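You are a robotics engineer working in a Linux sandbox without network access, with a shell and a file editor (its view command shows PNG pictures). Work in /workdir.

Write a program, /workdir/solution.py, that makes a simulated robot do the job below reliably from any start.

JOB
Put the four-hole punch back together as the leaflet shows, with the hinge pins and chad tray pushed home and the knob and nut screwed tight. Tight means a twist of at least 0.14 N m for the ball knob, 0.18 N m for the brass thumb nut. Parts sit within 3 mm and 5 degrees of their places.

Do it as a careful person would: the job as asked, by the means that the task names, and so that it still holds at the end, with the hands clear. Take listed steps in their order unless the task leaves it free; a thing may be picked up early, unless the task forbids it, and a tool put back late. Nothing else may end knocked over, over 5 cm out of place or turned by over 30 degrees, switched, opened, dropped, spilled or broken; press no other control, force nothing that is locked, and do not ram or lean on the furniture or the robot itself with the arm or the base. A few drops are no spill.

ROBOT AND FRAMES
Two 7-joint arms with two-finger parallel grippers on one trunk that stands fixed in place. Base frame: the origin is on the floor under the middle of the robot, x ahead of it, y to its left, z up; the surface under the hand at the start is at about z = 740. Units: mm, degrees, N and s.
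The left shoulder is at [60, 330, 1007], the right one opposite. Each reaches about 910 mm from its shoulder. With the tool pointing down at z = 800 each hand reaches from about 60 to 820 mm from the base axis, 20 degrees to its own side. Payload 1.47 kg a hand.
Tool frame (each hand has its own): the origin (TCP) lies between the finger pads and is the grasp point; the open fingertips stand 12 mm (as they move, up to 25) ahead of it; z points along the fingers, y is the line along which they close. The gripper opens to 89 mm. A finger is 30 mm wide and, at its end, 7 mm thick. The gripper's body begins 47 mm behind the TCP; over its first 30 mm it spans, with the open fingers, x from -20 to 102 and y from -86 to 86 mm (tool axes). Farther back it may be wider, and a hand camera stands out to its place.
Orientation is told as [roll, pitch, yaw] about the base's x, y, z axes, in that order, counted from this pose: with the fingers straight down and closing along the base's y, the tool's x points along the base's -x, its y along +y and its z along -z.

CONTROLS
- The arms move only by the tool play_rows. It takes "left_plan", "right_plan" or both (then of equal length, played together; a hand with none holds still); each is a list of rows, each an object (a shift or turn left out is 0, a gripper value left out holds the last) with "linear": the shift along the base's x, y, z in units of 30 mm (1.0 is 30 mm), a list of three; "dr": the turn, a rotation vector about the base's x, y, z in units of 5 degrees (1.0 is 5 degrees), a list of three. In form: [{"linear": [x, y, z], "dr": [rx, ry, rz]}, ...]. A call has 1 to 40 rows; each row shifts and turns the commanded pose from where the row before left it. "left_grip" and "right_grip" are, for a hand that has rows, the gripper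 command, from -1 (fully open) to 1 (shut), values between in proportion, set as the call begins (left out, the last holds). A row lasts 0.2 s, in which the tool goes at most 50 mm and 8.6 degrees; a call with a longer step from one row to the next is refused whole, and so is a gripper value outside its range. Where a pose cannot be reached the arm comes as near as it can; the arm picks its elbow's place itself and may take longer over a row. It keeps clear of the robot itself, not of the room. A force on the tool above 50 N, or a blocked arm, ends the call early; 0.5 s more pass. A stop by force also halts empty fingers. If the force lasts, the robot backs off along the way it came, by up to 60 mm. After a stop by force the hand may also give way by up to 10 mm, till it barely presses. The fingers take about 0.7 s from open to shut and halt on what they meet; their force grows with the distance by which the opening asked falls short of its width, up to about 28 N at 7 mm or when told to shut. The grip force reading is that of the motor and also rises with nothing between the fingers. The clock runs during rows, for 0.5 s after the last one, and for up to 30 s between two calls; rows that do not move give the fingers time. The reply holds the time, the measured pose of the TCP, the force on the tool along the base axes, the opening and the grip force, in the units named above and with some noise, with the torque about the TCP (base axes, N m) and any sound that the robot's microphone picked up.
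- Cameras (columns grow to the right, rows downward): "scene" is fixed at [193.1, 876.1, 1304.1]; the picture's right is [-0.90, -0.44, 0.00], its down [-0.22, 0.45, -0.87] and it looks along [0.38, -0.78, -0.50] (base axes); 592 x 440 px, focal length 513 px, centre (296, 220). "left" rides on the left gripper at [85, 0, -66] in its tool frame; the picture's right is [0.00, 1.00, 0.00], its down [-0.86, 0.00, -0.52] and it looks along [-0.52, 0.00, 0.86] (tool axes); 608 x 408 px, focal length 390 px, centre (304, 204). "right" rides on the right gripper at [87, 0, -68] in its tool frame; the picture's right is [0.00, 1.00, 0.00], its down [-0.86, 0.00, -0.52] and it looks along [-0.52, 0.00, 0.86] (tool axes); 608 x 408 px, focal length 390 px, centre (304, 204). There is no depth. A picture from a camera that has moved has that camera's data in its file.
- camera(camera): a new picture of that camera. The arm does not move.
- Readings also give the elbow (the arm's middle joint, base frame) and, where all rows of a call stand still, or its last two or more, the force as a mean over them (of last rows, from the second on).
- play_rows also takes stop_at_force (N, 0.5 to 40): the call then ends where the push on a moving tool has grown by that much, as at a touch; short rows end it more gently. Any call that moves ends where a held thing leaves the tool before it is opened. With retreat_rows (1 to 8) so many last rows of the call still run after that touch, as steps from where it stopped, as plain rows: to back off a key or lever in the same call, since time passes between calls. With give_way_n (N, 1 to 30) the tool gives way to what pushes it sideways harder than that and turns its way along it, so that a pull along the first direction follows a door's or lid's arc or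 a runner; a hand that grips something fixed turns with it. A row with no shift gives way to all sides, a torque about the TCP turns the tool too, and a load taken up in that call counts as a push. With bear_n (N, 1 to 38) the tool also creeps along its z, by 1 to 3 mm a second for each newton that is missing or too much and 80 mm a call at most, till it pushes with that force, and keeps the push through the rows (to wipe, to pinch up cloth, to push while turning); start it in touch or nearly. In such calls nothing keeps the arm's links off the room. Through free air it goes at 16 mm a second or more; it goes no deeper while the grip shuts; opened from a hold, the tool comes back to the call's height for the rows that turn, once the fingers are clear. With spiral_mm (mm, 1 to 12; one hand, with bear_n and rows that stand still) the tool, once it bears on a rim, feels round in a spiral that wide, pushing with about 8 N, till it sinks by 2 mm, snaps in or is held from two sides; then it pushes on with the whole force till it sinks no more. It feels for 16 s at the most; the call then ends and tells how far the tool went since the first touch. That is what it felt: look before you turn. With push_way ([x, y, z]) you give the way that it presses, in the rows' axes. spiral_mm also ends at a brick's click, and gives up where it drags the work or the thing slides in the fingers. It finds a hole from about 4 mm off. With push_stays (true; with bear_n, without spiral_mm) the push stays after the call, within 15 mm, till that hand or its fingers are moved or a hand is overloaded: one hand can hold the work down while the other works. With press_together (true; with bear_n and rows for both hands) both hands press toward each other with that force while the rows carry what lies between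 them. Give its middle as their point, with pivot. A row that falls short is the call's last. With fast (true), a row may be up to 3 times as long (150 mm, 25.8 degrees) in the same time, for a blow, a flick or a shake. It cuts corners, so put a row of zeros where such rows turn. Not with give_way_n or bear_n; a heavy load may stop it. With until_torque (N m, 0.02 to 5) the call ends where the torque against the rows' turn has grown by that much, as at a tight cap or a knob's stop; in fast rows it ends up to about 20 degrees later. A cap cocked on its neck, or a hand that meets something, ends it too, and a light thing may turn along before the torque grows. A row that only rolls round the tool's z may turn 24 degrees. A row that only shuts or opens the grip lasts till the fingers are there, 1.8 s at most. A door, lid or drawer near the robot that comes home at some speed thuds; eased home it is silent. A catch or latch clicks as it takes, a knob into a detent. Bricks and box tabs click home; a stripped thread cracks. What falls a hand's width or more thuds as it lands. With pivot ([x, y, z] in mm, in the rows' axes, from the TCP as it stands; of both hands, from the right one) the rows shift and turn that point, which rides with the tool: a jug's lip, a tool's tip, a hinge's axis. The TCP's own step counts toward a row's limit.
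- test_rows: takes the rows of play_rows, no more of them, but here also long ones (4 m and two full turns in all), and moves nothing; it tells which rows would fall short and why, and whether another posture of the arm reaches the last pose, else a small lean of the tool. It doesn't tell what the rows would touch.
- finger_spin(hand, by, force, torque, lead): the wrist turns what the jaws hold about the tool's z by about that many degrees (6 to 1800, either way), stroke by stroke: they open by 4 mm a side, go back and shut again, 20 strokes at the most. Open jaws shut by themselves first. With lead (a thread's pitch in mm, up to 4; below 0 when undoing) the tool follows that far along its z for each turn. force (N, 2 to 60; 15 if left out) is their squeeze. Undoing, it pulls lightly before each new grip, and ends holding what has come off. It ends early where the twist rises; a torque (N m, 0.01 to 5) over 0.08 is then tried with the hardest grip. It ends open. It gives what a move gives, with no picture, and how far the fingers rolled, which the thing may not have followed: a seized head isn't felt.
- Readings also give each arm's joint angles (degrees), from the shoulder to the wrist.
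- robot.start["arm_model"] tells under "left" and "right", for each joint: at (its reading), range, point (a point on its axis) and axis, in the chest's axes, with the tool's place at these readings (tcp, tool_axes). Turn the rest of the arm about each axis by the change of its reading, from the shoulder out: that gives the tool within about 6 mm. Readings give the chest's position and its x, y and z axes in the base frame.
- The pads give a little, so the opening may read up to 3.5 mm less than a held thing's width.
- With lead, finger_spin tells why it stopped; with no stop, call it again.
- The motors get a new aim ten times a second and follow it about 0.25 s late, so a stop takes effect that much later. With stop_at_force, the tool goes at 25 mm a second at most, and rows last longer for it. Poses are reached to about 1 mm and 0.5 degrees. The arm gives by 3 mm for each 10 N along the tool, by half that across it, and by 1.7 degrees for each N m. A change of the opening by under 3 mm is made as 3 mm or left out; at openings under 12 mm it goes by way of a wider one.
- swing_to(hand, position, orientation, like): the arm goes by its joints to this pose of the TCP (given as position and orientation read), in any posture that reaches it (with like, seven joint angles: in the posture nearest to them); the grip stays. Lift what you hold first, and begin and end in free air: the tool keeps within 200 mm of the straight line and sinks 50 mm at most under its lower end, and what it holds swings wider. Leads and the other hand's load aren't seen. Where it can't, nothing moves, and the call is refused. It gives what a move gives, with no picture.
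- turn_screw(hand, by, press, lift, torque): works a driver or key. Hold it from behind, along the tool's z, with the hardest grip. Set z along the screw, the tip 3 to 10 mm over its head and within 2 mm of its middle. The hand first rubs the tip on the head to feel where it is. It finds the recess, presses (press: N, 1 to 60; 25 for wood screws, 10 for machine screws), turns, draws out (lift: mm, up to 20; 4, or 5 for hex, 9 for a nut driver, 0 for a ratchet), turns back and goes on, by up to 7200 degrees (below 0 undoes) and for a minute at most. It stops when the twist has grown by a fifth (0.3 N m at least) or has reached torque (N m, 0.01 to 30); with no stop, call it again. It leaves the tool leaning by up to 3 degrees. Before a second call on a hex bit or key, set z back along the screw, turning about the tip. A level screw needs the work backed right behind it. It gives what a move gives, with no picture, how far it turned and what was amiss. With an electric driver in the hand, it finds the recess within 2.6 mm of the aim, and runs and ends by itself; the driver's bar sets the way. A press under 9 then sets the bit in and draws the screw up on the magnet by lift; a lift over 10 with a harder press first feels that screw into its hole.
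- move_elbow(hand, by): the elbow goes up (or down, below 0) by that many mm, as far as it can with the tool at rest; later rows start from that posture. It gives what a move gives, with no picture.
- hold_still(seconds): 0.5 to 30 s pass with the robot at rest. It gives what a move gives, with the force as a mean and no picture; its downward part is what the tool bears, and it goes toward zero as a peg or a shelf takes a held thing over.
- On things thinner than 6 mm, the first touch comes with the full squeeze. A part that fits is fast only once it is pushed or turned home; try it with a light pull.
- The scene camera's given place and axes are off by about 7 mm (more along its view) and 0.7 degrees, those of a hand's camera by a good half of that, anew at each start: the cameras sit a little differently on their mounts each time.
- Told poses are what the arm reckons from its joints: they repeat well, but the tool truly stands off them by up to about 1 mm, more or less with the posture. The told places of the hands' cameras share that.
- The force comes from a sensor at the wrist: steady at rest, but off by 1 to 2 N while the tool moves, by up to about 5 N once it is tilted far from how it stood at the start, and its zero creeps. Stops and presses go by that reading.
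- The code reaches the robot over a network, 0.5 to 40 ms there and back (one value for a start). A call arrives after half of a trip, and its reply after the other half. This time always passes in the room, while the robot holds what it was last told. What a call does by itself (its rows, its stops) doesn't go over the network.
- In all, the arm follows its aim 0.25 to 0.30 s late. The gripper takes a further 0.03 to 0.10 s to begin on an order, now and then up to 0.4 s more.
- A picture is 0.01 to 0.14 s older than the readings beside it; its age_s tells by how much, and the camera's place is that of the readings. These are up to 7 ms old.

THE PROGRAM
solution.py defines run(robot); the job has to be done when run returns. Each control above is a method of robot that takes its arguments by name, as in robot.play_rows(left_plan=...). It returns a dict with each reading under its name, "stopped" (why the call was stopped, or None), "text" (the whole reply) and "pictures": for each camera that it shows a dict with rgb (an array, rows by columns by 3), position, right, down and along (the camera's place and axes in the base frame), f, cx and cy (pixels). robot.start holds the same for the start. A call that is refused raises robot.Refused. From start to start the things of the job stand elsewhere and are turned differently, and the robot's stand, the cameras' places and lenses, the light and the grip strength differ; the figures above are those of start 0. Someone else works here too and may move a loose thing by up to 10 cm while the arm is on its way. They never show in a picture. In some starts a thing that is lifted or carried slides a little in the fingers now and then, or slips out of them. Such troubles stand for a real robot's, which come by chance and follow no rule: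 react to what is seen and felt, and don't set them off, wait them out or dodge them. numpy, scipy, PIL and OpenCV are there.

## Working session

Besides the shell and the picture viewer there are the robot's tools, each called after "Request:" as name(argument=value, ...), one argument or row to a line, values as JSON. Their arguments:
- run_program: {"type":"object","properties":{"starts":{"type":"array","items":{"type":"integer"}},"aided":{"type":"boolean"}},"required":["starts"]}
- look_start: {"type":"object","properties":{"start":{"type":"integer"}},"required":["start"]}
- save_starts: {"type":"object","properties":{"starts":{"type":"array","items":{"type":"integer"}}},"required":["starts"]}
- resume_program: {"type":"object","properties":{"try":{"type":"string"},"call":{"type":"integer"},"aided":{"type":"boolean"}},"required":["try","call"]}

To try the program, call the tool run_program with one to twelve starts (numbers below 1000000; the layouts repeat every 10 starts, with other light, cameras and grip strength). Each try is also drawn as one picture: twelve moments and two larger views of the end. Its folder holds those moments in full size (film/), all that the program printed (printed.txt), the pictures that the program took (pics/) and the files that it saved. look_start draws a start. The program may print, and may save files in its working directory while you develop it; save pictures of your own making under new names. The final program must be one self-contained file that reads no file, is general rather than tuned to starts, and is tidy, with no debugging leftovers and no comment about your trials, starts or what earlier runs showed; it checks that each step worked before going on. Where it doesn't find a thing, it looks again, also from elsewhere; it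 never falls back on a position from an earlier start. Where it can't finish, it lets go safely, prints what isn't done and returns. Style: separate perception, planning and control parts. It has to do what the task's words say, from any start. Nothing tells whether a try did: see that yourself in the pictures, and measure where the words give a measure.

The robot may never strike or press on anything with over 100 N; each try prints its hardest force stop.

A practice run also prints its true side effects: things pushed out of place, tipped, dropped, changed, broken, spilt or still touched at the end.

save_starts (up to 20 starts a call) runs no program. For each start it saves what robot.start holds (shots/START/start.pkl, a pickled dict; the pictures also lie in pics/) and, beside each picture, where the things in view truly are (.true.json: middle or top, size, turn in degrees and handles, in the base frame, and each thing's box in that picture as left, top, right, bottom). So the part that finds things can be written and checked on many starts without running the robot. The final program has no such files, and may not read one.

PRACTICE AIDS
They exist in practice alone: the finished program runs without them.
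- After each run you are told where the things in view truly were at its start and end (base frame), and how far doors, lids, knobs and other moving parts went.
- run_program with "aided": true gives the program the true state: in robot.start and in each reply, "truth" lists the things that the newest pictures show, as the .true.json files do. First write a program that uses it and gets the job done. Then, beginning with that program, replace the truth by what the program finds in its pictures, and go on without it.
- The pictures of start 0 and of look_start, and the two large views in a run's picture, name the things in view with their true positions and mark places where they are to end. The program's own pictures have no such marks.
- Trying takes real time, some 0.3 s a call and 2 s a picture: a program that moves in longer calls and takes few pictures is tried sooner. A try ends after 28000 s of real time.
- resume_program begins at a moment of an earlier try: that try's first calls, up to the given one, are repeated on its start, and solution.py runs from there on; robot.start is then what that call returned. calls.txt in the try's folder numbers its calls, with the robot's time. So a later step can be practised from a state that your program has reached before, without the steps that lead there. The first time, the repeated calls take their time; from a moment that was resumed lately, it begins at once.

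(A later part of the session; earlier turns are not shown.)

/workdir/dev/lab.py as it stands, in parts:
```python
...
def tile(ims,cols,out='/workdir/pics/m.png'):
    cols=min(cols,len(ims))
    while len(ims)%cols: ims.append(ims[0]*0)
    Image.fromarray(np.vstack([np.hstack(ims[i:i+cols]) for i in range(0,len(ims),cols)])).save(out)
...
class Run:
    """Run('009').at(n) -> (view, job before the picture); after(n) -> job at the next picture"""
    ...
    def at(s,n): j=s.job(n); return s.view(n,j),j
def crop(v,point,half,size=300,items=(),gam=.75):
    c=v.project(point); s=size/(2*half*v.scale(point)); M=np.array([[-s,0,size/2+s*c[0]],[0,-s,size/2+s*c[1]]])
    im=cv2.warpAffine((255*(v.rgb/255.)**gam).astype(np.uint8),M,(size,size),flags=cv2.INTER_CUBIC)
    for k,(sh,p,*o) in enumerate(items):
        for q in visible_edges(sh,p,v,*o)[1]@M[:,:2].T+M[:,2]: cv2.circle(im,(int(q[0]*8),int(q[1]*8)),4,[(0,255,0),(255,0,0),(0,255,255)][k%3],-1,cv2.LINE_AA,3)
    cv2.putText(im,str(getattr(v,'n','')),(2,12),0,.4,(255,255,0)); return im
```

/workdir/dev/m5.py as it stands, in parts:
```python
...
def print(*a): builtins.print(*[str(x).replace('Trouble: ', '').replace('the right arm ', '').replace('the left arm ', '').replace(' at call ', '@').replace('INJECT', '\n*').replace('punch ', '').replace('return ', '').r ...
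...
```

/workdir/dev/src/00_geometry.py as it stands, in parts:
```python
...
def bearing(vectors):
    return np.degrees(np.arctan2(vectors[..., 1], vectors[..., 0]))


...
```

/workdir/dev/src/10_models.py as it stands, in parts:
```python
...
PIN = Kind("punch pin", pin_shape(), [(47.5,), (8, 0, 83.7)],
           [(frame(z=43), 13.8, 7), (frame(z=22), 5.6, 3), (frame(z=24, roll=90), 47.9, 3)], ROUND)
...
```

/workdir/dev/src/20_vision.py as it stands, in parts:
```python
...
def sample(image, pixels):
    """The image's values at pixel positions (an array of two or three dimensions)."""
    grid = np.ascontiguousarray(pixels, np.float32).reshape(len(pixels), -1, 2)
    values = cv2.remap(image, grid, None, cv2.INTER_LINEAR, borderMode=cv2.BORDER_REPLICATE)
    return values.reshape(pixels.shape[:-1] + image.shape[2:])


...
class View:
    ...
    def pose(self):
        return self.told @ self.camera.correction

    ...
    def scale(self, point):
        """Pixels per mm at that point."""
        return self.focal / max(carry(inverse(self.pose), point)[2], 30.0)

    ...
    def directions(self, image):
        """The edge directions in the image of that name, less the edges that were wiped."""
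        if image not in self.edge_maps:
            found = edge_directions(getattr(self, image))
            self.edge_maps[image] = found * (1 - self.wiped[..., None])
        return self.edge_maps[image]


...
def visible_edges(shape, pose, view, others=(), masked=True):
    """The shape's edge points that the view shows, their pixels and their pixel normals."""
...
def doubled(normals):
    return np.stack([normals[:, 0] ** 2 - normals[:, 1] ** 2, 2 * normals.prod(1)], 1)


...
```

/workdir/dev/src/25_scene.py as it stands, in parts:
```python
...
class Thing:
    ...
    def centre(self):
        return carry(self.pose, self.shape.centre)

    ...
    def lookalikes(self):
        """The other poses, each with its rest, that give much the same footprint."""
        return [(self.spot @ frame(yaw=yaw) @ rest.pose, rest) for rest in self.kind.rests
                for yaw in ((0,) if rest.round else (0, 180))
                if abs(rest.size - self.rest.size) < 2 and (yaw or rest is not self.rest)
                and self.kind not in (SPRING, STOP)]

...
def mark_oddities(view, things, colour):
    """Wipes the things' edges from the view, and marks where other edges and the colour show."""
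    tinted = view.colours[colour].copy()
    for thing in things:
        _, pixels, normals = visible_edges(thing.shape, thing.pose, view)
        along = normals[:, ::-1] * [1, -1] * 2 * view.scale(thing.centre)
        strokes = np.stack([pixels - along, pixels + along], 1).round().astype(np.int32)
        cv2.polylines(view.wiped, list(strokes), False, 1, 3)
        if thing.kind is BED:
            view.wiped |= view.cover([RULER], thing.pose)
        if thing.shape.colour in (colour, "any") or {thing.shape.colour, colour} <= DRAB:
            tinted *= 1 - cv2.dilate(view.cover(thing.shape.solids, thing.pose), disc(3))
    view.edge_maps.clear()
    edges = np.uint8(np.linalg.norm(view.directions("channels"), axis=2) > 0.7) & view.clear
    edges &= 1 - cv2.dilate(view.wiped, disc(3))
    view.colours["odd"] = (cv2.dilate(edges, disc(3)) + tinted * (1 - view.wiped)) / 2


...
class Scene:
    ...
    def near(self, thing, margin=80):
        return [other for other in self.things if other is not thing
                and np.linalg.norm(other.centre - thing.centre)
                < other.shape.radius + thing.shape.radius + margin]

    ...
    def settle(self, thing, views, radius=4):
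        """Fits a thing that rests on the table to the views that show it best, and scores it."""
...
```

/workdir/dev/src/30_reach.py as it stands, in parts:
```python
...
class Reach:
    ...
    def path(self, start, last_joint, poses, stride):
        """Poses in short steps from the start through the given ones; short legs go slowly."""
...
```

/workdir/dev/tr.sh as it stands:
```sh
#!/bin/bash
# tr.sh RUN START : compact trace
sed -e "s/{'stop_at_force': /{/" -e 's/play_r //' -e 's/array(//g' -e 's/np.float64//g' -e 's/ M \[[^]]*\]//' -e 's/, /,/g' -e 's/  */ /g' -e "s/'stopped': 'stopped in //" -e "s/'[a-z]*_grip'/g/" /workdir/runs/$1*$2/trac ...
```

```bash
cd /workdir/dev; cat lab.py; cat ed.py; cat tt.sh; cat w.py; cat t33.py; cat m1.py
```

```text
import sys,pickle,glob,time,os
for f in sorted(glob.glob('/workdir/dev/src/*.py')): exec(compile(open(f).read(),f,'exec'))
from PIL import Image
np.set_printoptions(precision=2,suppress=True,linewidth=170)
def rundir(s): return sorted(glob.glob(f'/workdir/runs/*_start{s}'))[0] if isinstance(s,int) else '/workdir/runs/'+s
def load(s):
    d=rundir(s); L=pickle.load(open(d+'/log.pkl','rb')); C={}; V=[]
    for l in L:
        h=l['cam']; st=l['state']
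        if h not in C: C[h]=Camera(l['pic'],frame(*st[h+'_position'],*st[h+'_orientation'])@TOOL_DOWN)
        v=View(l['pic'],C[h],st[h+'_width']); v.tag=l.get('tag'); v.hand=h; V.append(v)
    for i in ((5,15) if len(V)==20 else (28,36)): V[i].learn_table()
    S=pickle.load(open(d+'/start.pkl','rb')) if os.path.exists(d+'/start.pkl') else None
    return C,V,S
def true_bed(S):
    t=[t for t in S['truth'] if t['name']=='punch bed'][0]
    return frame(*t['centre'][:2],t['foot_top_z'][0],yaw=t['yaw']+90)@frame(-5.5)
def tile(ims,cols,out='/workdir/pics/m.png'):
    cols=min(cols,len(ims))
    while len(ims)%cols: ims.append(ims[0]*0)
    Image.fromarray(np.vstack([np.hstack(ims[i:i+cols]) for i in range(0,len(ims),cols)])).save(out)
def overlay(items,size=300,cols=6,out='/workdir/pics/m.png',masked=True,gam=.7,pad=20):
    ims=[]
    for shape,pose,v in items:
        p,px,n=visible_edges(shape,pose,v,masked=masked)
        if not len(px): continue
        c=(px.min(0)+px.max(0))/2; s=size/(np.ptp(px,axis=0).max()+pad)
        M=np.array([[-s,0,size/2+s*c[0]],[0,-s,size/2+s*c[1]]])
        im=cv2.warpAffine((255*(v.rgb/255.)**gam).astype(np.uint8),M,(size,size),flags=cv2.INTER_CUBIC)
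        for q in px@M[:,:2].T+M[:,2]: cv2.circle(im,(int(q[0]*8),int(q[1]*8)),5,(0,255,0),-1,cv2.LINE_AA,3)
        ims.append(im)
    tile(ims,cols,out)
def fitdims(name,make,dims,pose,views,spread=(9,9,0.01,0,0,9),ds=3,reaches=(6,5,4,3,2,2,1.5,1.5),per=0.15):
    keys=list(dims); d0=np.array([dims[k] for k in keys],float); n=len(keys); val=np.zeros(6+n+3*len(views))
    mk=lambda v:make(**dict(zip(keys,d0+v[6:6+n])))
    P=lambda v,i:shifted(frame(*pose[:3,3])@frame(*v[:6])@frame(*-pose[:3,3])@pose,v[6+n+3*i:9+n+3*i] if i is not None else 0)
    from scipy.spatial import cKDTree
    for r in reaches:
        sh=mk(val); ms=[Matches(sh,P(val,i),v,r) for i,v in enumerate(views)]
        D=[]
        for k in range(n):
            v2=val.copy(); v2[6+k]+=1e-3; s2=mk(v2); t=cKDTree(s2.points)
            D.append([np.clip((s2.points[t.query(m.points)[1]]-m.points)/1e-3,-3,3) for m in ms])
        base=[m.points.copy() for m in ms]; v0=val.copy()
        def err(v):
            o=[]
            for i,m in enumerate(ms):
                m.points=base[i]+sum(D[k][i]*(v[6+k]-v0[6+k]) for k in range(n)); o.append(m.errors(P(v,i)))
            return np.concatenate(o)
        val=solve(err,np.concatenate([m.weights for m in ms]),val,np.r_[spread,[ds]*n,[per]*3*len(views)],.7*r)
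    T=P(val,None); print(name,T[:3,3],round(bearing(T[:,0]),2),{k:round(float(x),2) for k,x in zip(keys,d0+val[6:6+n])},'res',np.median(abs(err(val))).round(2))
    fitdims.per=val[6+n:].reshape(-1,3); fitdims.dims=d0+val[6:6+n]
    return [(mk(val),P(val,i),v) for i,v in enumerate(views)]
def loadcal(s,f='cal1.pkl'):
    C,V,S=load(s); val=pickle.load(open('/workdir/dev/'+f,'rb'))[s]
    for k,c in enumerate(C.values()): c.correction=frame(*val[6+6*k:12+6*k])
    return C,V,S,(true_bed(S) if S else np.eye(4))@frame(*val[:6])
class FakeArm:
    def __init__(s,n,cam):
        k=1 if n=='left' else -1; s.name=n; s.reach=Reach(np.array([60,330*k,1007.])); s.load=None; s.parked=True; s.aim=s.pose=tool_pose([330,k*480,1050],k*60); s.berth=s.aim; s.camera=cam; s.opening=89; s.last_joint=-140; s.reluctance=lambda t:0
def loadscene(s):
    C,V,S,bed=loadcal(s); T,o=pickle.load(open(f'/workdir/dev/scene{s}.pkl','rb')); K={k.name:k for k in LARGE_KINDS+SMALL_KINDS}
    th=[Thing(K[n],p,K[n].rests[r]) if n in K else Thing(Kind(n,Shape([Solid(r)],step=8),[]),p) for n,p,r in T]
    sc=Scene(th[0]); sc.things=th; sc.table_outline=o; sc.wall=sc.loose(STAND)[0].pose@frame(207); sc.fences=[t for t in th if not t.rest]
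    return sc,Planner(sc,[FakeArm(n,C[n]) for n in('left','right')])
_src=open('/workdir/dev/debug.py').read(); N=[0]; KINDS={k.name:k for k in LARGE_KINDS+SMALL_KINDS}
exec(_src[_src.index('def restore'):_src.index('def wrap_method')]); exec(_src[_src.index('def six'):_src.index('KINDS =')])
class Run:
    """Run('009').at(n) -> (view, job before the picture); after(n) -> job at the next picture"""
    def __init__(s,name): s.dir=glob.glob(f'/workdir/runs/{name}*')[0]; s.L={l['n']:l for l in pickle.load(open(s.dir+'/views.pkl','rb'))}; s.ns=sorted(s.L)
    def job(s,n): return restore(None,s.L[n]['state'])
    def after(s,n): return s.job(s.ns[min(s.ns.index(n)+1,len(s.ns)-1)])
    def view(s,n,job=None):
        l=s.L[n]; job=job or s.job(s.ns[-1]); a=[a for a in job.arms if a.name==l['cam']][0]
        if not hasattr(s,'files'): s.files=sorted([f for f in glob.glob(s.dir+'/pics/*.png') if not os.path.basename(f).startswith('000')],key=lambda f:int(os.path.basename(f).split('_')[0]))
        v=View(dict(l['pic'],rgb=np.array(Image.open(s.files[s.ns.index(n)]).convert('RGB'))),a.camera,l['opening']); v.arm=a; v.truth=l['truth']; v.n=n; return v
    def at(s,n): j=s.job(n); return s.view(n,j),j
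def crop(v,point,half,size=300,items=(),gam=.75):
    c=v.project(point); s=size/(2*half*v.scale(point)); M=np.array([[-s,0,size/2+s*c[0]],[0,-s,size/2+s*c[1]]])
    im=cv2.warpAffine((255*(v.rgb/255.)**gam).astype(np.uint8),M,(size,size),flags=cv2.INTER_CUBIC)
    for k,(sh,p,*o) in enumerate(items):
        for q in visible_edges(sh,p,v,*o)[1]@M[:,:2].T+M[:,2]: cv2.circle(im,(int(q[0]*8),int(q[1]*8)),4,[(0,255,0),(255,0,0),(0,255,255)][k%3],-1,cv2.LINE_AA,3)
    cv2.putText(im,str(getattr(v,'n','')),(2,12),0,.4,(255,255,0)); return im
def sub(p,*pairs):
    p=[f for f in __import__('glob').glob('/workdir/dev/src/'+p+'*')+['/workdir/dev/'+p]][0]; s=open(p).read()
    for a,b in zip(pairs[::2],pairs[1::2]):
        if isinstance(a,tuple):
            i=s.index(a[0]); j=s.index(a[1],i) if a[1] else len(s); s=s[:i]+b+s[j:]
        else:
            assert a in s,(p,a); s=s.replace(a,b)
    open(p,'w').write(s)
# tt.sh RUN START FROM TO [width]
bash /workdir/dev/tr.sh $1 $2 | awk -v a=$3 -v b=$4 -F'[][]' '$2+0>=a && $2+0<=b' | cut -c1-${5:-150}
exec(open('/workdir/dev/lab.py').read())
# w.py RUN:from-to:x,y,z:half[:count] ... crops round a point from the views that show it
ims=[]
for a in sys.argv[1:]:
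    r,rg,p,h,*c=a.split(':'); R=Run(r); lo,hi=map(int,rg.split('-')); p=np.array(eval(p),float); k=0
    for n in R.ns:
        if lo<=n<=hi:
            v,j=R.at(n)
            if v.shows(v.project(p[None]))[0]:
                ims.append(crop(v,p,float(h),250)); k+=1
                if k>=int((c or [3])[0]): break
tile(ims,4 if len(ims)%3 else 3)
exec(open("lab.py").read())
import re,collections
D=collections.defaultdict(list)
for d in sys.argv[1:]:
    r=os.path.basename(d); R=Run(r); last=None
    for l in open(d+'/trace.txt'):
        m=re.match(r'\[(\d+)\] pick ([a-z ]+) \[(.*?)\]',l)
        if m: last=np.array(m[3].split(),float)
        m=re.match(r'\[(\d+)\] confirms ([a-z ]+) \[',l)
        if not m: continue
        v,j=R.at(int(m[1])); sc=j.scene; th=min([t for t in sc.things if t.rest],key=lambda t:np.linalg.norm(t.centre-last))
        if th.kind.large: continue
        sc.settle(th,[v],8)
        if th.evidence<-.04 or not th.lookalikes(): continue
        n=lambda:len(visible_edges(th.shape,th.pose,v,sc.near(th))[0])
        s0,n0,r0=th.score,n(),th.kind.rests.index(th.rest); o=[]
        for th.pose,th.rest in th.lookalikes(): sc.settle(th,[v]); o.append((th.score,n()))
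        D[th.kind.name,r0].append((round(max((s-.25)*k for s,k in o)/((s0-.25)*n0),2),round(max(s for s,k in o)-s0,2),r[-3:]+':'+m[1]))
for k in sorted(D): print(k,len(D[k]),sorted(D[k])[-4:],'| mean',sorted(x[1] for x in D[k])[-4:])
def main(job):
    try:
        if not STATE: job.persist(job.explore)
        elif LABEL.startswith('recover'): job.recover()
        job.assemble()
    finally:
        job.stand_down(); print('left', [s.name for s in job.left_to_do()][:1])
    mark('end')
```

```bash
cd /workdir/dev; cp -r src /tmp/src_bak9; cat > t34.py <<'E'
exec(open("lab.py").read())
R=Run('033_start117'); ims=[]
for n in (178,208):
    v,j=R.at(n); sc=j.scene
    th=min([t for t in sc.things if t.rest],key=lambda t:np.linalg.norm(t.centre[:2]-[260,-312]))
    print(n,th.kind.name,th.kind.rests.index(th.rest),th.centre,bearing(th.pose[:3,0]),[ (t['centre'],t['yaw']) for t in v.truth if 'head' in t['name'] and abs(t['centre'][1]+312)<30])
    sc.settle(th,[v],8); print('  own',th.score,th.centre)
    ims.append(crop(v,th.centre,45,260)); ims.append(crop(v,th.centre,45,260,[(th.shape,th.pose)]))
    b=[]
    for th.pose,th.rest in th.lookalikes():
        sc.settle(th,[v]); b.append((th.score,th.pose)); print('  ',th.kind.rests.index(th.rest),round(th.score,2),th.centre)
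    ims.append(crop(v,th.centre,45,260,[(th.shape,max(b,key=first)[1])]))
tile(ims,3)
E
python t34.py; sh tt.sh 033 117 150 225 170
```

```text
178 punch head 0 [ 259.84 -311.91  754.91] -85.82831773277395 [([260.0, -312.0, 755.0], -176.0)]
  own 0.6377825058604999 [ 259.91 -311.88  754.91]
   0 0.51 [ 259.83 -312.    754.91]
   1 0.63 [ 259.77 -311.56  754.91]
   1 0.51 [ 259.82 -311.97  754.91]
   2 0.73 [ 261.39 -311.61  753.71]
   2 0.73 [ 258.49 -311.82  753.71]
   3 0.73 [ 258.5  -311.82  753.71]
   3 0.74 [ 261.46 -311.6   753.71]
208 punch head 0 [ 260.1  -312.57  754.91] -85.88345714876864 [([260.0, -312.0, 755.0], -176.0)]
  own 0.6028212559930488 [ 260.11 -311.6   754.91]
   0 0.48 [ 260.   -311.49  754.91]
   1 0.6 [ 259.97 -311.58  754.91]
   1 0.49 [ 260.04 -312.04  754.91]
   2 0.56 [ 261.59 -311.71  753.71]
   2 0.72 [ 258.61 -311.92  753.71]
   3 0.72 [ 258.62 -311.92  753.71]
   3 0.56 [ 261.59 -311.7   753.71]
[150] confirms punch head [ 0.18 0.86 0. 0. 0. -0.12] 0.73 True
[152] 239.3 r 14 [566.5,-410.8,803.7] [0.0,0.0,-1.6] F [0.2,0.1,0.0] w 39.6 0.0 j [-50,29,117,-168] el 1246.1 
[153] 241.1 r 6 {5} [565.7,-410.9,773.7] [0.0,0.0,-2.2] F [0.4,0.3,0.4] w 39.6 0.2 j [-47,32,117,-166] el 1233.9 
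[154] 242.1 r 1 {g: 1.0} [565.7,-410.8,773.8] [0.1,0.0,-2.2] F [-0.1,0.7,0.4] w 24.0 27.8 j [-47,32,117,-166] el 1233.9 
[155] 243.2 r 3 [565.6,-410.9,799.0] [0.0,0.1,-2.2] F [0.3,0.3,-1.4] w 24.0 27.8 j [-49,29,117,-168] el 1244.1 
[157] 250.4 r 32 [558.2,-114.2,836.0] [0.2,0.1,-1.3] F [0.2,0.4,-1.0] w 24.0 28.2 j [-23,35,108,-133] el 1230.0 
[158] held [ 0.01 0.07 -0.23] [-0. -0.02 0.07] 0.72
[160] 252.2 r 5 [556.5,-114.2,825.1] [-0.2,-0.1,-1.2] F [0.7,0.5,-1.0] w 24.0 27.7 j [-22,35,109,-132] el 1227.1 
[161] held [0.01 0. 0. ] [-0. -0.06 0.05] 0.71
[161] refit [-0.3 0.06 -0.13 0. 0. 0. ] 0.73
[161] insert [ 556.75 -114.02 799.46] [-0. 0.08 -1.16]
[162] 253.4 r 2 [556.9,-114.0,819.4] [-0.2,-0.1,-1.2] F [0.5,0.1,-1.3] w 24.0 27.4 j [-21,36,109,-132] el 1225.1 
[163] 255.1 r 23 {6} [556.5,-113.9,814.7] [-0.2,-0.1,-1.2] F [0.3,0.2,-1.4] w 24.0 27.2 j [-21,36,109,-132] el 1222.9 {row 6 (right hand): touch'}
[164] 256.1 r 2 [557.5,-113.4,818.6] [-0.2,-0.1,-1.2] F [0.2,0.7,-1.8] w 24.0 27.9 j [-21,36,109,-132] el 1224.0 
[165] 257.6 r 22 {6} [557.4,-113.5,815.9] [-0.2,-0.1,-1.2] F [-0.4,-0.4,-0.1] w 24.0 27.2 j [-21,36,109,-132] el 1224.2 {row 5 (right hand): touch'}
[166] 258.5 r 2 [557.2,-114.5,819.1] [-0.2,-0.1,-1.2] F [0.3,0.3,-1.6] w 24.0 28.1 j [-21,36,109,-132] el 1225.2 
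[167] 260.2 r 23 {6} [557.1,-114.1,815.6] [-0.2,-0.1,-1.2] F [-0.9,0.6,0.0] w 24.0 28.0 j [-21,36,109,-132] el 1224.0 {row 6 (right hand): touch'}
[168] 261.2 r 2 [556.7,-113.7,819.3] [-0.2,-0.1,-1.2] F [0.3,0.0,-1.3] w 24.0 28.2 j [-21,36,109,-132] el 1225.1 
[169] 262.8 r 23 {6} [556.7,-113.7,815.6] [-0.2,-0.1,-1.3] F [-0.3,-0.2,0.4] w 24.0 28.0 j [-21,36,109,-132] el 1223.9 {row 5 (right hand): touch'}
[170] 263.8 r 2 [555.7,-114.1,818.6] [-0.2,-0.1,-1.2] F [0.1,0.6,-1.4] w 24.0 28.0 j [-21,36,109,-132] el 1225.8 
[171] 267.7 r 23 {6} [556.3,-113.8,799.8] [-0.2,-0.1,-1.2] F [0.5,-0.1,0.7] w 24.0 28.1 j [-20,38,109,-131] el 1218.0 {row 17 (right hand): touch'}
[172] 268.7 r 1 {g: 0.28} [555.3,-114.2,800.0] [-0.2,-0.1,-1.2] F [0.6,0.6,0.3] w 31.6 0.2 j [-20,37,110,-131] el 1219.0 
[173] 270.2 r 5 [555.7,-113.9,839.4] [-0.2,-0.1,-1.2] F [0.8,0.7,0.4] w 31.6 0.0 j [-22,34,108,-133] el 1232.9 
[174] shortfall punch head 3 [-0.5 0.62]
[174] ===== punch head 4
[174] stopover 17s 0
[174] pick punch head [ 259.84 -311.91 754.91] right 11.1 [ 0. 20. 4.17] [ 0. 20. -0.] [-10.45 16.4 26.69]
[175] 288.8 r 1 {g: -0.49} [555.6,-113.9,839.3] [-0.2,-0.1,-1.2] F [0.5,0.6,0.3] w 66.8 0.0 j [-22,34,108,-133] el 1232.9 
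[177] 291.5 r 10 [333.4,-305.6,825.2] [-0.2,19.9,4.1] F [0.7,0.4,0.3] w 66.8 0.1 j [-104,22,148,-160] el 1284.0 
[178] confirms punch head [ 32.7 14.65 11.8 -90. 0. -179.96] 0.74 False
[178] TROUBLE
[178] ===== recover 178
[180] 294.4 r 10 [252.2,-309.0,982.3] [0.2,20.1,-14.8] F [0.8,0.0,0.1] w 66.8 0.1 j [-130,53,146,-136] el 1217.0 
[181] 295.4 r 1 {g: -1.0} [252.2,-309.0,982.3] [0.2,20.1,-14.8] F [0.5,0.1,0.0] w 88.8 0.0 j [-130,53,146,-136] el 1217.0 
[184] 297.6 r 7 [200.5,-276.5,971.3] [0.0,5.0,-30.1] F [0.8,0.4,0.5] w 88.8 0.2 j [-136,74,161,-111] el 1136.1 
[187] 300.8 r 12 [279.4,-245.1,972.3] [0.0,5.1,-105.0] F [0.4,0.1,0.2] w 88.8 0.1 j [-134,58,157,-38] el 1202.9 
[188] update 1s bed(550,-153)0/0.64 stan(728,-170)0/0.73 plat(350,102)0/0.72 rack(588,151)0/0.80 pin(355,-196)0/0.49 knob(366,-90)0/0.74 pin(520,202)0/0.60 pin(431,-114)0
[188] ===== punch head 4
[188] stopover 19s 4
[188] pick punch head [ 262.02 -312.84 753.71] right 26.4 [ 0. 50. -86.27] [ 0. -40. 90.] [-21.54 13. 4.25]
[189] 322.0 r 1 {g: 0.06} [279.3,-245.1,972.3] [0.0,5.1,-105.0] F [0.6,0.3,0.1] w 41.2 0.1 j [-134,58,157,-38] el 1202.9 
[191] 324.6 r 10 [272.2,-448.2,828.0] [-0.2,49.8,-86.4] F [0.4,0.0,0.5] w 41.2 0.0 j [-140,77,141,-102] el 1068.1 
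[192] confirms punch head [ 33.23 11.8 14.6 -90. 0.34 180. ] 0.72 False
[192] TROUBLE
[192] ===== recover 192
[193] 326.6 move_e r 0 {'hand': 'right','by': 215.09} [272.2,-448.1,828.2] [-0.2,49.8,-86.5] F [0.8,0.1,0.7] w 41.2 0.0 j [-123,17,143,-150] el 1283.0 
[195] 329.7 r 12 [254.5,-310.3,982.3] [0.3,20.0,-14.9] F [0.4,0.6,-0.1] w 41.2 0.1 j [-18,-41,146,-176] el 1262.0 
[196] 330.8 r 1 {g: -1.0} [254.6,-310.3,982.3] [0.3,20.0,-14.9] F [0.5,0.7,0.3] w 88.4 0.1 j [-18,-41,146,-176] el 1262.0 
[199] 333.0 r 7 [202.4,-277.1,971.6] [0.1,5.2,-30.1] F [0.8,0.2,0.4] w 88.4 0.0 j [-5,-71,161,-151] el 1151.9 
[202] 336.2 r 12 [281.3,-246.1,972.1] [-0.1,5.1,-104.9] F [0.6,0.3,0.3] w 88.4 0.1 j [-30,-65,155,-92] el 1172.1 
[203] update 1s bed(550,-153)0/0.62 stan(728,-170)0/0.73 plat(350,102)0/0.72 rack(588,151)0/0.80 pin(355,-196)0/0.49 knob(366,-90)0/0.74 pin(520,202)0/0.60 pin(431,-114)0
[203] ===== punch head 4
[203] stopover 18s 0
[203] pick punch head [ 260.1 -312.57 754.91] right 11.1 [ 0. 20. 4.12] [ 0. 20. -0.] [-10.45 16.4 26.69]
[204] 356.5 r 1 {g: -0.49} [281.2,-246.1,972.0] [-0.1,5.1,-104.9] F [0.8,0.7,0.2] w 66.4 0.1 j [-30,-65,155,-92] el 1172.1 
[205] 357.7 move_e r 0 {'hand': 'right','by': 43.31} [281.2,-246.2,971.9] [-0.1,5.1,-104.9] F [0.5,0.5,0.4] w 66.4 0.0 j [-8,-56,157,-77] el 1212.1 
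[207] 361.6 r 16 [334.2,-306.4,825.2] [0.2,20.0,4.3] F [0.3,0.2,0.1] w 66.4 0.0 j [37,-8,149,-176] el 1303.1 
[208] confirms punch head [ -0.75 -14.44 11.8 -90. 0. 0.04] 0.72 False
[208] TROUBLE
[208] ===== recover 208
[210] 364.5 r 10 [253.3,-309.7,982.1] [-0.1,20.1,-15.0] F [0.6,0.6,0.1] w 66.4 0.0 j [28,-43,147,-151] el 1253.9 
[211] 365.5 r 1 {g: -1.0} [253.3,-309.7,982.0] [-0.1,20.1,-14.9] F [0.6,0.4,0.1] w 88.4 0.1 j [28,-43,147,-151] el 1253.9 
[214] 367.7 r 7 [201.3,-277.3,971.6] [-0.2,5.1,-30.0] F [1.0,0.1,0.5] w 88.4 0.1 j [22,-69,162,-129] el 1159.1 
[217] 370.9 r 12 [279.0,-245.3,971.5] [0.1,4.8,-105.1] F [0.5,0.3,0.4] w 88.4 0.0 j [1,-55,157,-70] el 1218.0 
[218] update 1s bed(550,-153)0/0.59 stan(728,-170)0/0.73 plat(350,102)0/0.72 rack(588,151)0/0.80 pin(355,-196)0/0.49 knob(366,-90)0/0.74 pin(520,202)0/0.60 pin(431,-114)0
[218] ===== punch head 4
[218] stopover 19s 0
[218] pick punch head [ 260.02 -312.29 754.91] right 11.1 [ 0. 20. 3.98] [ 0. 20. -0.] [-10.45 16.4 26.69]
[219] 391.9 r 1 {g: -0.49} [279.0,-245.3,971.5] [0.1,4.8,-105.1] F [0.8,0.3,0.1] w 66.4 0.0 j [1,-55,157,-70] el 1218.0 
[221] 395.7 r 16 [333.7,-306.2,826.1] [0.2,19.9,3.9] F [0.3,0.4,0.5] w 66.4 0.1 j [35,-9,149,-176] el 1303.0 
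[222] confirms punch head [-0.58 14.38 11.8 90. 0. 0.11] 0.73 False
[222] TROUBLE
[222] ===== recover 222
[224] 398.7 r 10 [252.5,-309.3,982.5] [0.0,20.0,-15.0] F [0.7,0.2,0.4] w 66.4 0.0 j [26,-43,147,-152] el 1255.0 
[225] 399.7 r 1 {g: -1.0} [252.5,-309.3,982.5] [0.0,20.0,-14.9] F [0.6,0.1,0.1] w 88.4 0.1 j [26,-43,147,-152] el 1255.0 
```

View /workdir/pics/m.png

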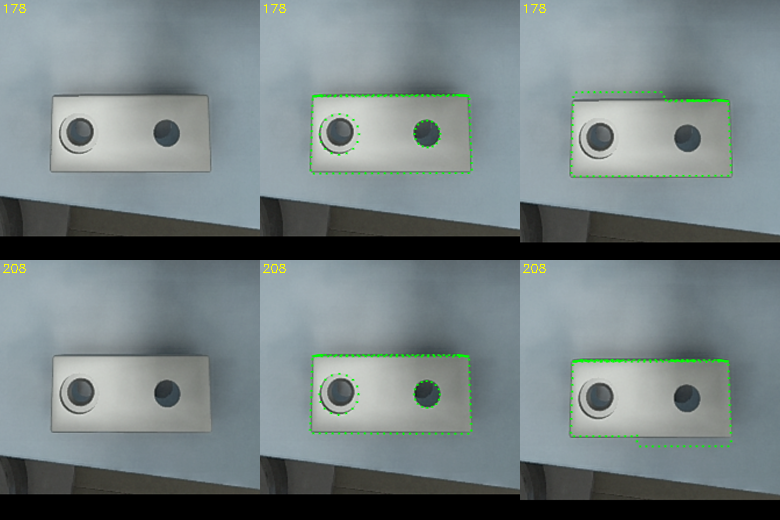

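```bash
cd /workdir/dev; cat > t33.py <<'E'
exec(open("lab.py").read())
import re,collections
from scipy.spatial.distance import cdist
D=collections.defaultdict(list)
def sup(th,v,sc):
    _,px,nr=visible_edges(th.shape,th.pose,v,sc.near(th))
    if not len(px): return 0,0
    ag=(sample(v.directions('matte' if th.kind is PIN else 'channels'),px)*doubled(nr)).sum(1)
    w=1/np.exp(-cdist(px,px)**2/(2*(1.2*v.scale(th.centre))**2)).sum(1)
    return (ag-.25)@w, ag@w/(w.sum()+4)
for d in sys.argv[1:]:
    r=os.path.basename(d); R=Run(r); last=None
    for l in open(d+'/trace.txt'):
        m=re.match(r'\[(\d+)\] pick ([a-z ]+) \[(.*?)\]',l)
        if m: last=np.array(m[3].split(),float)
        m=re.match(r'\[(\d+)\] confirms ([a-z ]+) \[',l)
        if not m: continue
        v,j=R.at(int(m[1])); sc=j.scene; th=min([t for t in sc.things if t.rest],key=lambda t:np.linalg.norm(t.centre-last))
        if th.kind.large: continue
        sc.settle(th,[v],8)
        if th.evidence<-.04 or not th.lookalikes(): continue
        s0,n0,r0=th.score,sup(th,v,sc),th.kind.rests.index(th.rest); o=[]
        for th.pose,th.rest in th.lookalikes(): sc.settle(th,[v]); o.append((th.score,*sup(th,v,sc)))
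        o=np.array(o).max(0)
        D[th.kind.name,r0].append((round(float(o[1]/n0[0]),2),round(float(o[2]-n0[1]),2),round(float(o[0]-s0),2),r[-3:]+':'+m[1]))
for k in sorted(D): print(k,len(D[k]),sorted(D[k])[-7:],'| mean',sorted(x[1] for x in D[k])[-6:],sorted(x[2] for x in D[k])[-6:])
E
(python t33.py ../runs/033* > /tmp/a.txt &  python t33.py ../runs/032* ../runs/031* > /tmp/b.txt; wait); cat /tmp/a.txt /tmp/b.txt
```

```text
('ball knob', 0) 7 [(0.03, -0.4, -0.36, '119:575'), (0.07, -0.52, -0.51, '114:617'), (0.07, -0.46, -0.46, '116:457'), (0.08, -0.53, -0.5, '110:489'), (0.09, -0.39, -0.39, '115:483'), (0.2, -0.43, -0.43, '118:532'), (0.2, -0.39, -0.41, '110:542')] | mean [-0.52, -0.46, -0.43, -0.4, -0.39, -0.39] [-0.5, -0.46, -0.43, -0.41, -0.39, -0.36]
('ball knob', 2) 1 [(-0.45, -0.52, -0.52, '110:522')] | mean [-0.52] [-0.52]
('hinge pin', 0) 12 [(0.77, 0.01, -0.63, '114:563'), (0.77, 0.03, -0.64, '114:590'), (0.77, 0.03, -0.58, '118:504'), (0.77, 0.04, -0.66, '115:430'), (0.81, 0.07, -0.61, '110:463'), (0.83, 0.07, -0.6, '115:458'), (0.93, 0.15, -0.53, '119:550')] | mean [0.03, 0.03, 0.04, 0.07, 0.07, 0.15] [-0.6, -0.58, -0.53, -0.1, -0.08, 0.01]
('punch head', 0) 46 [(0.89, -0.11, -0.16, '115:125'), (0.92, 0.08, 0.09, '117:250'), (0.92, 0.1, 0.13, '117:264'), (0.95, 0.1, 0.1, '117:222'), (0.96, 0.11, 0.12, '117:208'), (0.97, 0.1, 0.11, '117:178'), (1.0, 0.13, 0.16, '117:278')] | mean [0.08, 0.1, 0.1, 0.1, 0.11, 0.13] [0.09, 0.1, 0.11, 0.12, 0.13, 0.16]
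('punch head', 2) 3 [(0.66, -0.12, -0.13, '119:184'), (0.72, -0.12, -0.08, '119:168'), (5.9, 0.37, 0.37, '117:236')] | mean [-0.12, -0.12, 0.37] [-0.13, -0.08, 0.37]
('punch head', 3) 1 [(2.16, 0.21, 0.22, '117:192')] | mean [0.21] [0.22]
('punch pin', 1) 7 [(-0.43, -0.14, -0.15, '114:418'), (-0.22, -0.26, -0.23, '118:351'), (-0.09, -0.32, -0.31, '119:471'), (-0.05, -0.2, -0.19, '114:480'), (0.01, -0.27, -0.24, '114:504'), (0.25, -0.18, -0.11, '119:451'), (4.94, 0.07, 0.03, '114:392')] | mean [-0.27, -0.26, -0.2, -0.18, -0.14, 0.07] [-0.24, -0.23, -0.19, -0.15, -0.11, 0.03]
('thumb nut', 0) 9 [(0.38, -0.3, -0.29, '114:721'), (0.4, -0.28, -0.29, '114:770'), (0.42, -0.28, -0.29, '118:683'), (0.43, -0.27, -0.28, '116:555'), (0.49, -0.21, -0.21, '118:641'), (0.53, -0.25, -0.26, '115:579'), (0.54, -0.26, -0.27, '119:670')] | mean [-0.28, -0.28, -0.27, -0.26, -0.25, -0.21] [-0.29, -0.28, -0.28, -0.27, -0.26, -0.21]
('ball knob', 0) 10 [(0.15, -0.4, -0.36, 't93:461'), (0.16, -0.46, -0.47, 't94:563'), (0.16, -0.45, -0.46, '105:768'), (0.16, -0.42, -0.43, '109:715'), (0.26, -0.45, -0.48, 't90:483'), (0.26, -0.35, -0.35, 't93:481'), (0.29, -0.33, -0.35, '108:759')] | mean [-0.45, -0.45, -0.42, -0.4, -0.35, -0.33] [-0.45, -0.44, -0.43, -0.36, -0.35, -0.35]
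('ball knob', 1) 3 [(-0.79, -0.26, -0.25, '102:724'), (-0.51, -0.33, -0.35, '109:744'), (-0.5, -0.27, -0.27, '108:712')] | mean [-0.33, -0.27, -0.26] [-0.35, -0.27, -0.25]
('ball knob', 2) 9 [(-0.38, -0.56, -0.56, '109:769'), (-0.31, -0.59, -0.6, '102:700'), (-0.19, -0.39, -0.4, '105:670'), (-0.12, -0.45, -0.4, '105:732'), (0.07, -0.34, -0.35, '105:696'), (0.39, -0.34, -0.36, '105:748'), (0.7, -0.12, -0.17, '102:740')] | mean [-0.45, -0.41, -0.39, -0.34, -0.34, -0.12] [-0.42, -0.4, -0.4, -0.36, -0.35, -0.17]
('hinge pin', 0) 25 [(0.8, 0.06, -0.61, '109:636'), (0.81, 0.07, -0.61, '109:585'), (0.81, 0.07, -0.58, '102:635'), (0.82, 0.05, -0.59, 't91:427'), (0.83, 0.09, -0.64, '108:653'), (0.84, 0.05, -0.56, 't91:402'), (0.88, 0.11, -0.59, '109:613')] | mean [0.05, 0.06, 0.07, 0.07, 0.09, 0.11] [-0.01, -0.01, -0.01, -0.01, -0.0, 0.01]
('hinge pin', 1) 1 [(1.0, 0.0, 0.0, '102:616')] | mean [0.0] [0.0]
('punch head', 0) 38 [(0.76, -0.12, -0.15, '108:70'), (0.77, -0.1, -0.13, 't91:121'), (0.77, -0.08, -0.09, 't92:101'), (0.78, -0.11, -0.11, '105:156'), (0.78, -0.11, -0.1, 't92:159'), (0.79, -0.11, -0.13, 't90:104'), (0.81, -0.05, -0.07, '105:131')] | mean [-0.11, -0.11, -0.1, -0.08, -0.07, -0.05] [-0.12, -0.11, -0.1, -0.09, -0.09, -0.07]
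('punch pin', 1) 6 [(-1.11, -0.25, -0.22, '109:403'), (-0.15, -0.32, -0.31, '102:335'), (-0.12, -0.17, -0.19, 't92:873'), (-0.12, -0.17, -0.17, '108:283'), (-0.01, -0.33, -0.32, '109:429'), (0.78, -0.05, -0.12, '109:466')] | mean [-0.33, -0.32, -0.25, -0.17, -0.17, -0.05] [-0.32, -0.31, -0.22, -0.19, -0.17, -0.12]
('thumb nut', 0) 16 [(0.38, -0.29, -0.28, '105:896'), (0.4, -0.29, -0.28, 't93:574'), (0.45, -0.25, -0.26, 't90:572'), (0.46, -0.29, -0.31, '105:924'), (0.46, -0.29, -0.29, 't94:655'), (0.5, -0.25, -0.23, '108:973'), (0.66, -0.24, -0.27, '105:867')] | mean [-0.28, -0.27, -0.27, -0.25, -0.25, -0.24] [-0.27, -0.27, -0.26, -0.26, -0.26, -0.23]
('thumb nut', 2) 3 [(0.38, -0.21, -0.27, '109:1018'), (0.48, -0.22, -0.28, '108:1080'), (0.56, -0.23, -0.32, '108:1056')] | mean [-0.23, -0.22, -0.21] [-0.32, -0.28, -0.27]
```

```bash
cd /workdir/dev; python - <<'E'
s=open('t33.py').read()
s=s.replace("""ag=(sample(v.directions('matte' if th.kind is PIN else 'channels'),px)*doubled(nr)).sum(1)""","""ag=(sample(v.directions('matte' if th.kind is PIN else 'channels'),px+np.arange(-2,3)[:,None,None]*nr)*doubled(nr)).sum(2).max(0)""").replace("(ag-.25)@w","(ag-.35)@w")
s=s.replace("(round(float(o[1]/n0[0]),2),round(float(o[2]-n0[1]),2)","(round(float(o[1]-n0[0]),1),round(float(n0[0]),1)").replace("sorted(D[k])[-7:],'| mean',sorted(x[1] for x in D[k])[-6:],sorted(x[2] for x in D[k])[-6:]","sorted(D[k])[-5:]")
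open('t33.py','w').write(s)
E
(python t33.py ../runs/033* > /tmp/a.txt &  python t33.py ../runs/032* ../runs/031* > /tmp/b.txt; wait); cat /tmp/a.txt /tmp/b.txt
```

```text
('ball knob', 0) 7 [(-17.6, 20.8, -0.51, '114:617'), (-16.9, 21.4, -0.41, '110:542'), (-16.8, 21.5, -0.43, '118:532'), (-15.5, 20.9, -0.5, '110:489'), (-14.9, 19.4, -0.39, '115:483')]
('ball knob', 2) 1 [(-25.8, 16.5, -0.52, '110:522')]
('hinge pin', 0) 12 [(-7.2, 25.0, -0.66, '115:430'), (-7.0, 21.3, 0.01, '116:430'), (-7.0, 24.0, -0.63, '114:563'), (-5.4, 21.8, -0.64, '114:590'), (-2.8, 15.3, -0.53, '119:550')]
('punch head', 0) 46 [(-5.7, 40.7, -0.11, '117:98'), (-5.2, 37.2, 0.11, '117:178'), (-5.0, 37.9, 0.13, '117:264'), (-4.4, 38.0, 0.16, '117:278'), (-3.9, 36.9, -0.16, '115:125')]
('punch head', 2) 3 [(-8.1, 30.7, -0.08, '119:168'), (-5.9, 25.8, -0.13, '119:184'), (20.0, 11.1, 0.37, '117:236')]
('punch head', 3) 1 [(17.9, 21.4, 0.22, '117:192')]
('punch pin', 1) 7 [(-11.4, 12.2, -0.24, '114:504'), (-7.8, 7.3, -0.19, '114:480'), (-6.5, 3.8, -0.15, '114:418'), (-5.6, 10.2, -0.11, '119:451'), (4.3, 0.0, 0.03, '114:392')]
('thumb nut', 0) 9 [(-6.3, 15.9, -0.26, '115:579'), (-6.2, 15.8, -0.29, '114:721'), (-6.2, 16.9, -0.27, '119:670'), (-5.8, 15.1, -0.3, '114:743'), (-2.9, 6.3, -0.21, '118:641')]
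('ball knob', 0) 10 [(-16.0, 21.1, -0.47, 't94:563'), (-15.7, 21.2, -0.36, 't93:461'), (-14.1, 21.6, -0.35, 't93:481'), (-13.8, 19.9, -0.35, '108:759'), (-11.5, 21.3, -0.48, 't90:483')]
('ball knob', 1) 3 [(-21.8, 14.8, -0.27, '108:712'), (-21.2, 13.9, -0.35, '109:744'), (-14.9, 9.1, -0.25, '102:724')]
('ball knob', 2) 9 [(-23.3, 20.1, -0.4, '105:732'), (-22.0, 16.8, -0.4, '105:670'), (-19.8, 21.3, -0.35, '105:696'), (-12.1, 19.5, -0.36, '105:748'), (-6.4, 16.0, -0.17, '102:740')]
('hinge pin', 0) 25 [(-6.9, 24.1, -0.0, '102:592'), (-6.7, 24.3, -0.67, '105:486'), (-5.4, 22.4, -0.59, '109:613'), (-5.3, 23.1, -0.64, '108:653'), (-4.2, 16.2, -0.56, '108:616')]
('hinge pin', 1) 1 [(0.0, 16.8, 0.0, '102:616')]
('punch head', 0) 38 [(-7.2, 33.5, -0.14, '108:102'), (-7.1, 33.3, -0.13, 't91:121'), (-7.1, 38.5, -0.15, '108:70'), (-6.8, 40.8, -0.11, '105:156'), (-6.3, 37.4, -0.13, 't90:104')]
('punch pin', 1) 6 [(-13.6, 14.8, -0.32, '109:429'), (-12.9, 12.0, -0.31, '102:335'), (-11.4, 10.7, -0.17, '108:283'), (-7.6, 5.3, -0.19, 't92:873'), (-2.0, 10.2, -0.12, '109:466')]
('thumb nut', 0) 16 [(-6.5, 17.4, -0.29, 't94:655'), (-5.7, 16.3, -0.31, '105:924'), (-5.5, 17.7, -0.27, '105:867'), (-4.9, 9.2, -0.26, '108:991'), (-3.9, 9.7, -0.23, '108:973')]
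('thumb nut', 2) 3 [(-8.3, 14.8, -0.27, '109:1018'), (-8.2, 16.7, -0.28, '108:1080'), (-4.8, 15.8, -0.32, '108:1056')]
```

```bash
cd /workdir; ls runs/033_start112/film | head -20; python - <<'E'
from PIL import Image
import glob
fs=sorted(glob.glob('/workdir/runs/033_start112/film/*'))
print([Image.open(f).size for f in fs][:3],Image.open(fs[-1]).size)
im=Image.open('/workdir/start0/pics/000_scene.png'); print(im.size)
E
cd dev; sh tt.sh 033 112 0 2000 170 | grep -n -B6 -m1 TROUBLE
```

```text
00_0s.png
01_30s.png
02_53s.png
03_94s.png
04_128s.png
05_160s.png
06_214s.png
07_267s.png
08_342s.png
09_408s.png
10_515s.png
11_637s.png
[(640, 400), (640, 400), (640, 400)] (640, 400)
(592, 440)
102-[146] 241.6 l 1 {g: 0.29} [552.2,282.5,880.2] [0.1,-0.1,6.8] F [0.3,0.0,0.2] w 32.0 0.1 j [19,11,119,-170] el 1285.0 
103-[148] 250.9 l 40 [498.2,-109.8,821.3] [-0.1,0.0,-89.3] F [0.1,-0.1,0.6] w 32.0 0.1 j [60,40,87,127] el 1201.2 
104-[149] 253.6 l 11 [590.1,-134.3,817.0] [0.2,0.1,-73.6] F [0.1,-0.1,-0.1] w 32.0 0.0 j [50,62,49,141] el 1103.1 
105-[150] confirms punch head [ 0.5 -0.63 0. 0. 0. -0.11] 0.7 True
106-[152] 255.6 l 6 [569.7,-65.7,793.9] [-0.3,-0.2,-73.6] F [0.2,0.0,0.5] w 32.0 0.0 j [52,47,80,134] el 1170.0 
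107-[153] 257.7 l 7 {5} [569.1,-66.1,768.1] [0.3,0.1,-73.6] F [-0.3,-0.3,0.1] w 32.0 0.1 j [52,50,80,134] el 1159.9 {row 7 (left hand): touch'}
108:[153] TROUBLE
```

```bash
cd /workdir/dev; sh tt.sh 033 114 366 440 165 | grep -v "^\[[0-9]*\] [0-9.]* [rl] [0-9]* \[" 
```

```text
[368] pick punch pin [390.53 690.15 745.71] left 16.8 [ -0. 33.7 -21.54] [ -0. -50. 14.16] [21.94 0. 48.71]
[369] 592.0 l 1 {g: 0.33} [577.5,159.2,885.3] [-0.1,-50.1,14.2] F [-0.6,2.1,-0.5] w 29.5 0.0 j [46,10,131,-56] el 1288.0 
[373] confirms punch pin [-0.29 -0.81 -2.58 -6.69 0.04 0.74] 0.16 False
[373] TROUBLE
[373] ===== recover 373
[374] 604.7 move_e l 0 {'hand': 'left','by': 41.35} [489.3,650.6,847.7] [-0.1,33.9,-21.9] F [-0.7,0.9,-0.4] w 29.5 0.1 j [0,44,86,127] el 1191.0 
[377] 615.1 l 1 {g: -1.0} [388.4,681.8,981.7] [-0.1,20.1,60.2] F [0.0,1.7,-0.3] w 88.7 0.1 j [-26,20,89,-175] el 1265.0 
[384] update 4s bed(615,48)0/0.00 stan(792,17)0/0.73 tray(402,-293)0/0.60 plat(440,311)0/0.70 rack(639,333)0/0.80 pin(386,78)0/0.54 nut(515,-248)0/0.79 stop(331,153)
[384] ===== punch pin 4
[384] stopover 8s None
[385] 633.3 l 1 {g: 0.33} [450.5,656.2,971.6] [0.1,4.8,150.2] F [-0.5,1.5,-0.6] w 29.5 0.0 j [-18,7,109,-76] el 1292.0 
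[388] pick punch pin [472.79 711.34 745.71] left 14.9 [ 0. 53.7 -90.26] [ -0. -30. 29.16] [ 8. 0. 55.16]
[389] 638.2 l 1 {g: 0.33} [611.8,169.3,890.2] [0.5,-30.0,29.0] F [-0.6,2.0,-0.6] w 29.5 0.1 j [16,16,117,-95] el 1274.9 
[392] confirms punch pin [-0.52 0.32 -4.71 -0.52 0. 0.06] 0.28 True
[395] 650.2 l 6 {5} [473.7,690.7,768.6] [0.3,53.6,-89.5] F [-0.1,1.1,0.1] w 29.5 0.1 j [15,42,123,142] el 1200.0 
[396] 651.2 l 1 {g: 1.0} [473.8,690.6,768.6] [0.2,53.6,-89.6] F [-0.5,1.2,0.1] w 3.2 27.6 j [15,42,123,142] el 1200.0 
[397] 652.1 l 1 {g: 0.33} [473.9,690.6,768.6] [0.2,53.6,-89.6] F [-0.2,1.2,0.1] w 29.2 0.1 j [15,42,123,142] el 1200.0 
[397] TROUBLE
[397] ===== recover 397
[399] TEST 21,22,23,24,25,26,27,28,29 (row 20: joint 6 at its end (1 is at the shoulder); short by 3.0 mm and 4.0 degrees; another posture of the arm reaches the las
[401] 663.2 swing_ l 0 {'hand': 'left','position': [330.0,480.0,1050.0],'orientation': [0.0,0.0,60.0],'like': [60,-28,-30,122,-14,82,-143]} [330.3,480.1,1050.0] [-0.
[403] 666.8 l 1 {g: -1.0} [469.5,705.0,980.9] [0.0,20.2,60.1] F [-0.4,2.0,-0.6] w 88.7 0.1 j [102,-53,60,-142] el 1168.1 
[410] update 4s bed(615,48)0/0.00 stan(792,17)0/0.73 tray(402,-293)0/0.60 plat(440,311)0/0.70 rack(639,333)0/0.80 pin(386,78)0/0.54 nut(515,-248)0/0.79 stop(331,153)
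[410] look_for punch pin True [(0.15,[474.0,666.0,746.0],1,0),(0.13,[518.0,665.0,746.0],1,0)]
[410] ===== punch pin 4
[410] stopover 6s None
[411] 686.8 l 1 {g: 0.33} [533.3,676.7,972.2] [0.1,5.0,150.1] F [0.2,1.6,-0.2] w 29.5 0.1 j [97,-34,88,-50] el 1235.2 
[414] pick punch pin [473.99 665.54 745.71] left 15.2 [ 0. 53.7 -90.97] [ -0. -30. 29.16] [ 8. 0. 55.16]
[415] 691.8 l 1 {g: 0.33} [611.6,168.3,888.8] [0.0,-29.8,29.3] F [-0.3,2.2,-0.6] w 29.5 0.1 j [143,-35,114,-81] el 1236.0 
[418] confirms punch pin [ 0.24 -0.27 2.15 -2.93 0.01 0.32] 0.35 True
[421] 703.9 l 7 {5} [475.4,637.1,768.9] [-0.3,53.7,-88.4] F [-0.6,1.7,-0.3] w 29.5 0.0 j [128,-33,126,146] el 1228.0 
[422] 704.8 l 1 {g: 1.0} [475.5,637.1,769.0] [-0.2,53.7,-88.4] F [-0.5,2.0,0.0] w 16.7 28.0 j [128,-33,126,146] el 1227.8 
[423] 705.7 l 1 {g: 0.33} [475.4,637.1,769.0] [-0.3,53.7,-88.4] F [-0.5,1.8,-0.3] w 30.1 0.0 j [128,-33,126,146] el 1227.8 
[423] TROUBLE
[423] ===== recover 423
[427] 716.2 l 1 {g: -1.0} [469.6,659.2,980.2] [0.1,19.9,60.2] F [-0.2,1.6,-0.2] w 88.4 0.0 j [93,-65,72,-126] el 1133.9 
[429] 717.9 move_e l 0 {'hand': 'left','by': 98.97} [470.2,658.9,980.3] [0.1,20.0,60.2] F [-0.5,1.8,-1.0] w 88.4 0.0 j [107,-35,76,-148] el 1227.0 
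[435] update 3s bed(615,48)0/0.00 stan(792,17)0/0.73 tray(402,-293)0/0.60 plat(440,311)0/0.70 rack(639,333)0/0.80 pin(386,78)0/0.54 nut(515,-248)0/0.79 stop(331,153)
[435] look_for punch pin False [(0.04,[412.0,708.0,746.0],1,0),(0.02,[374.0,756.0,746.0],1,0)]
```

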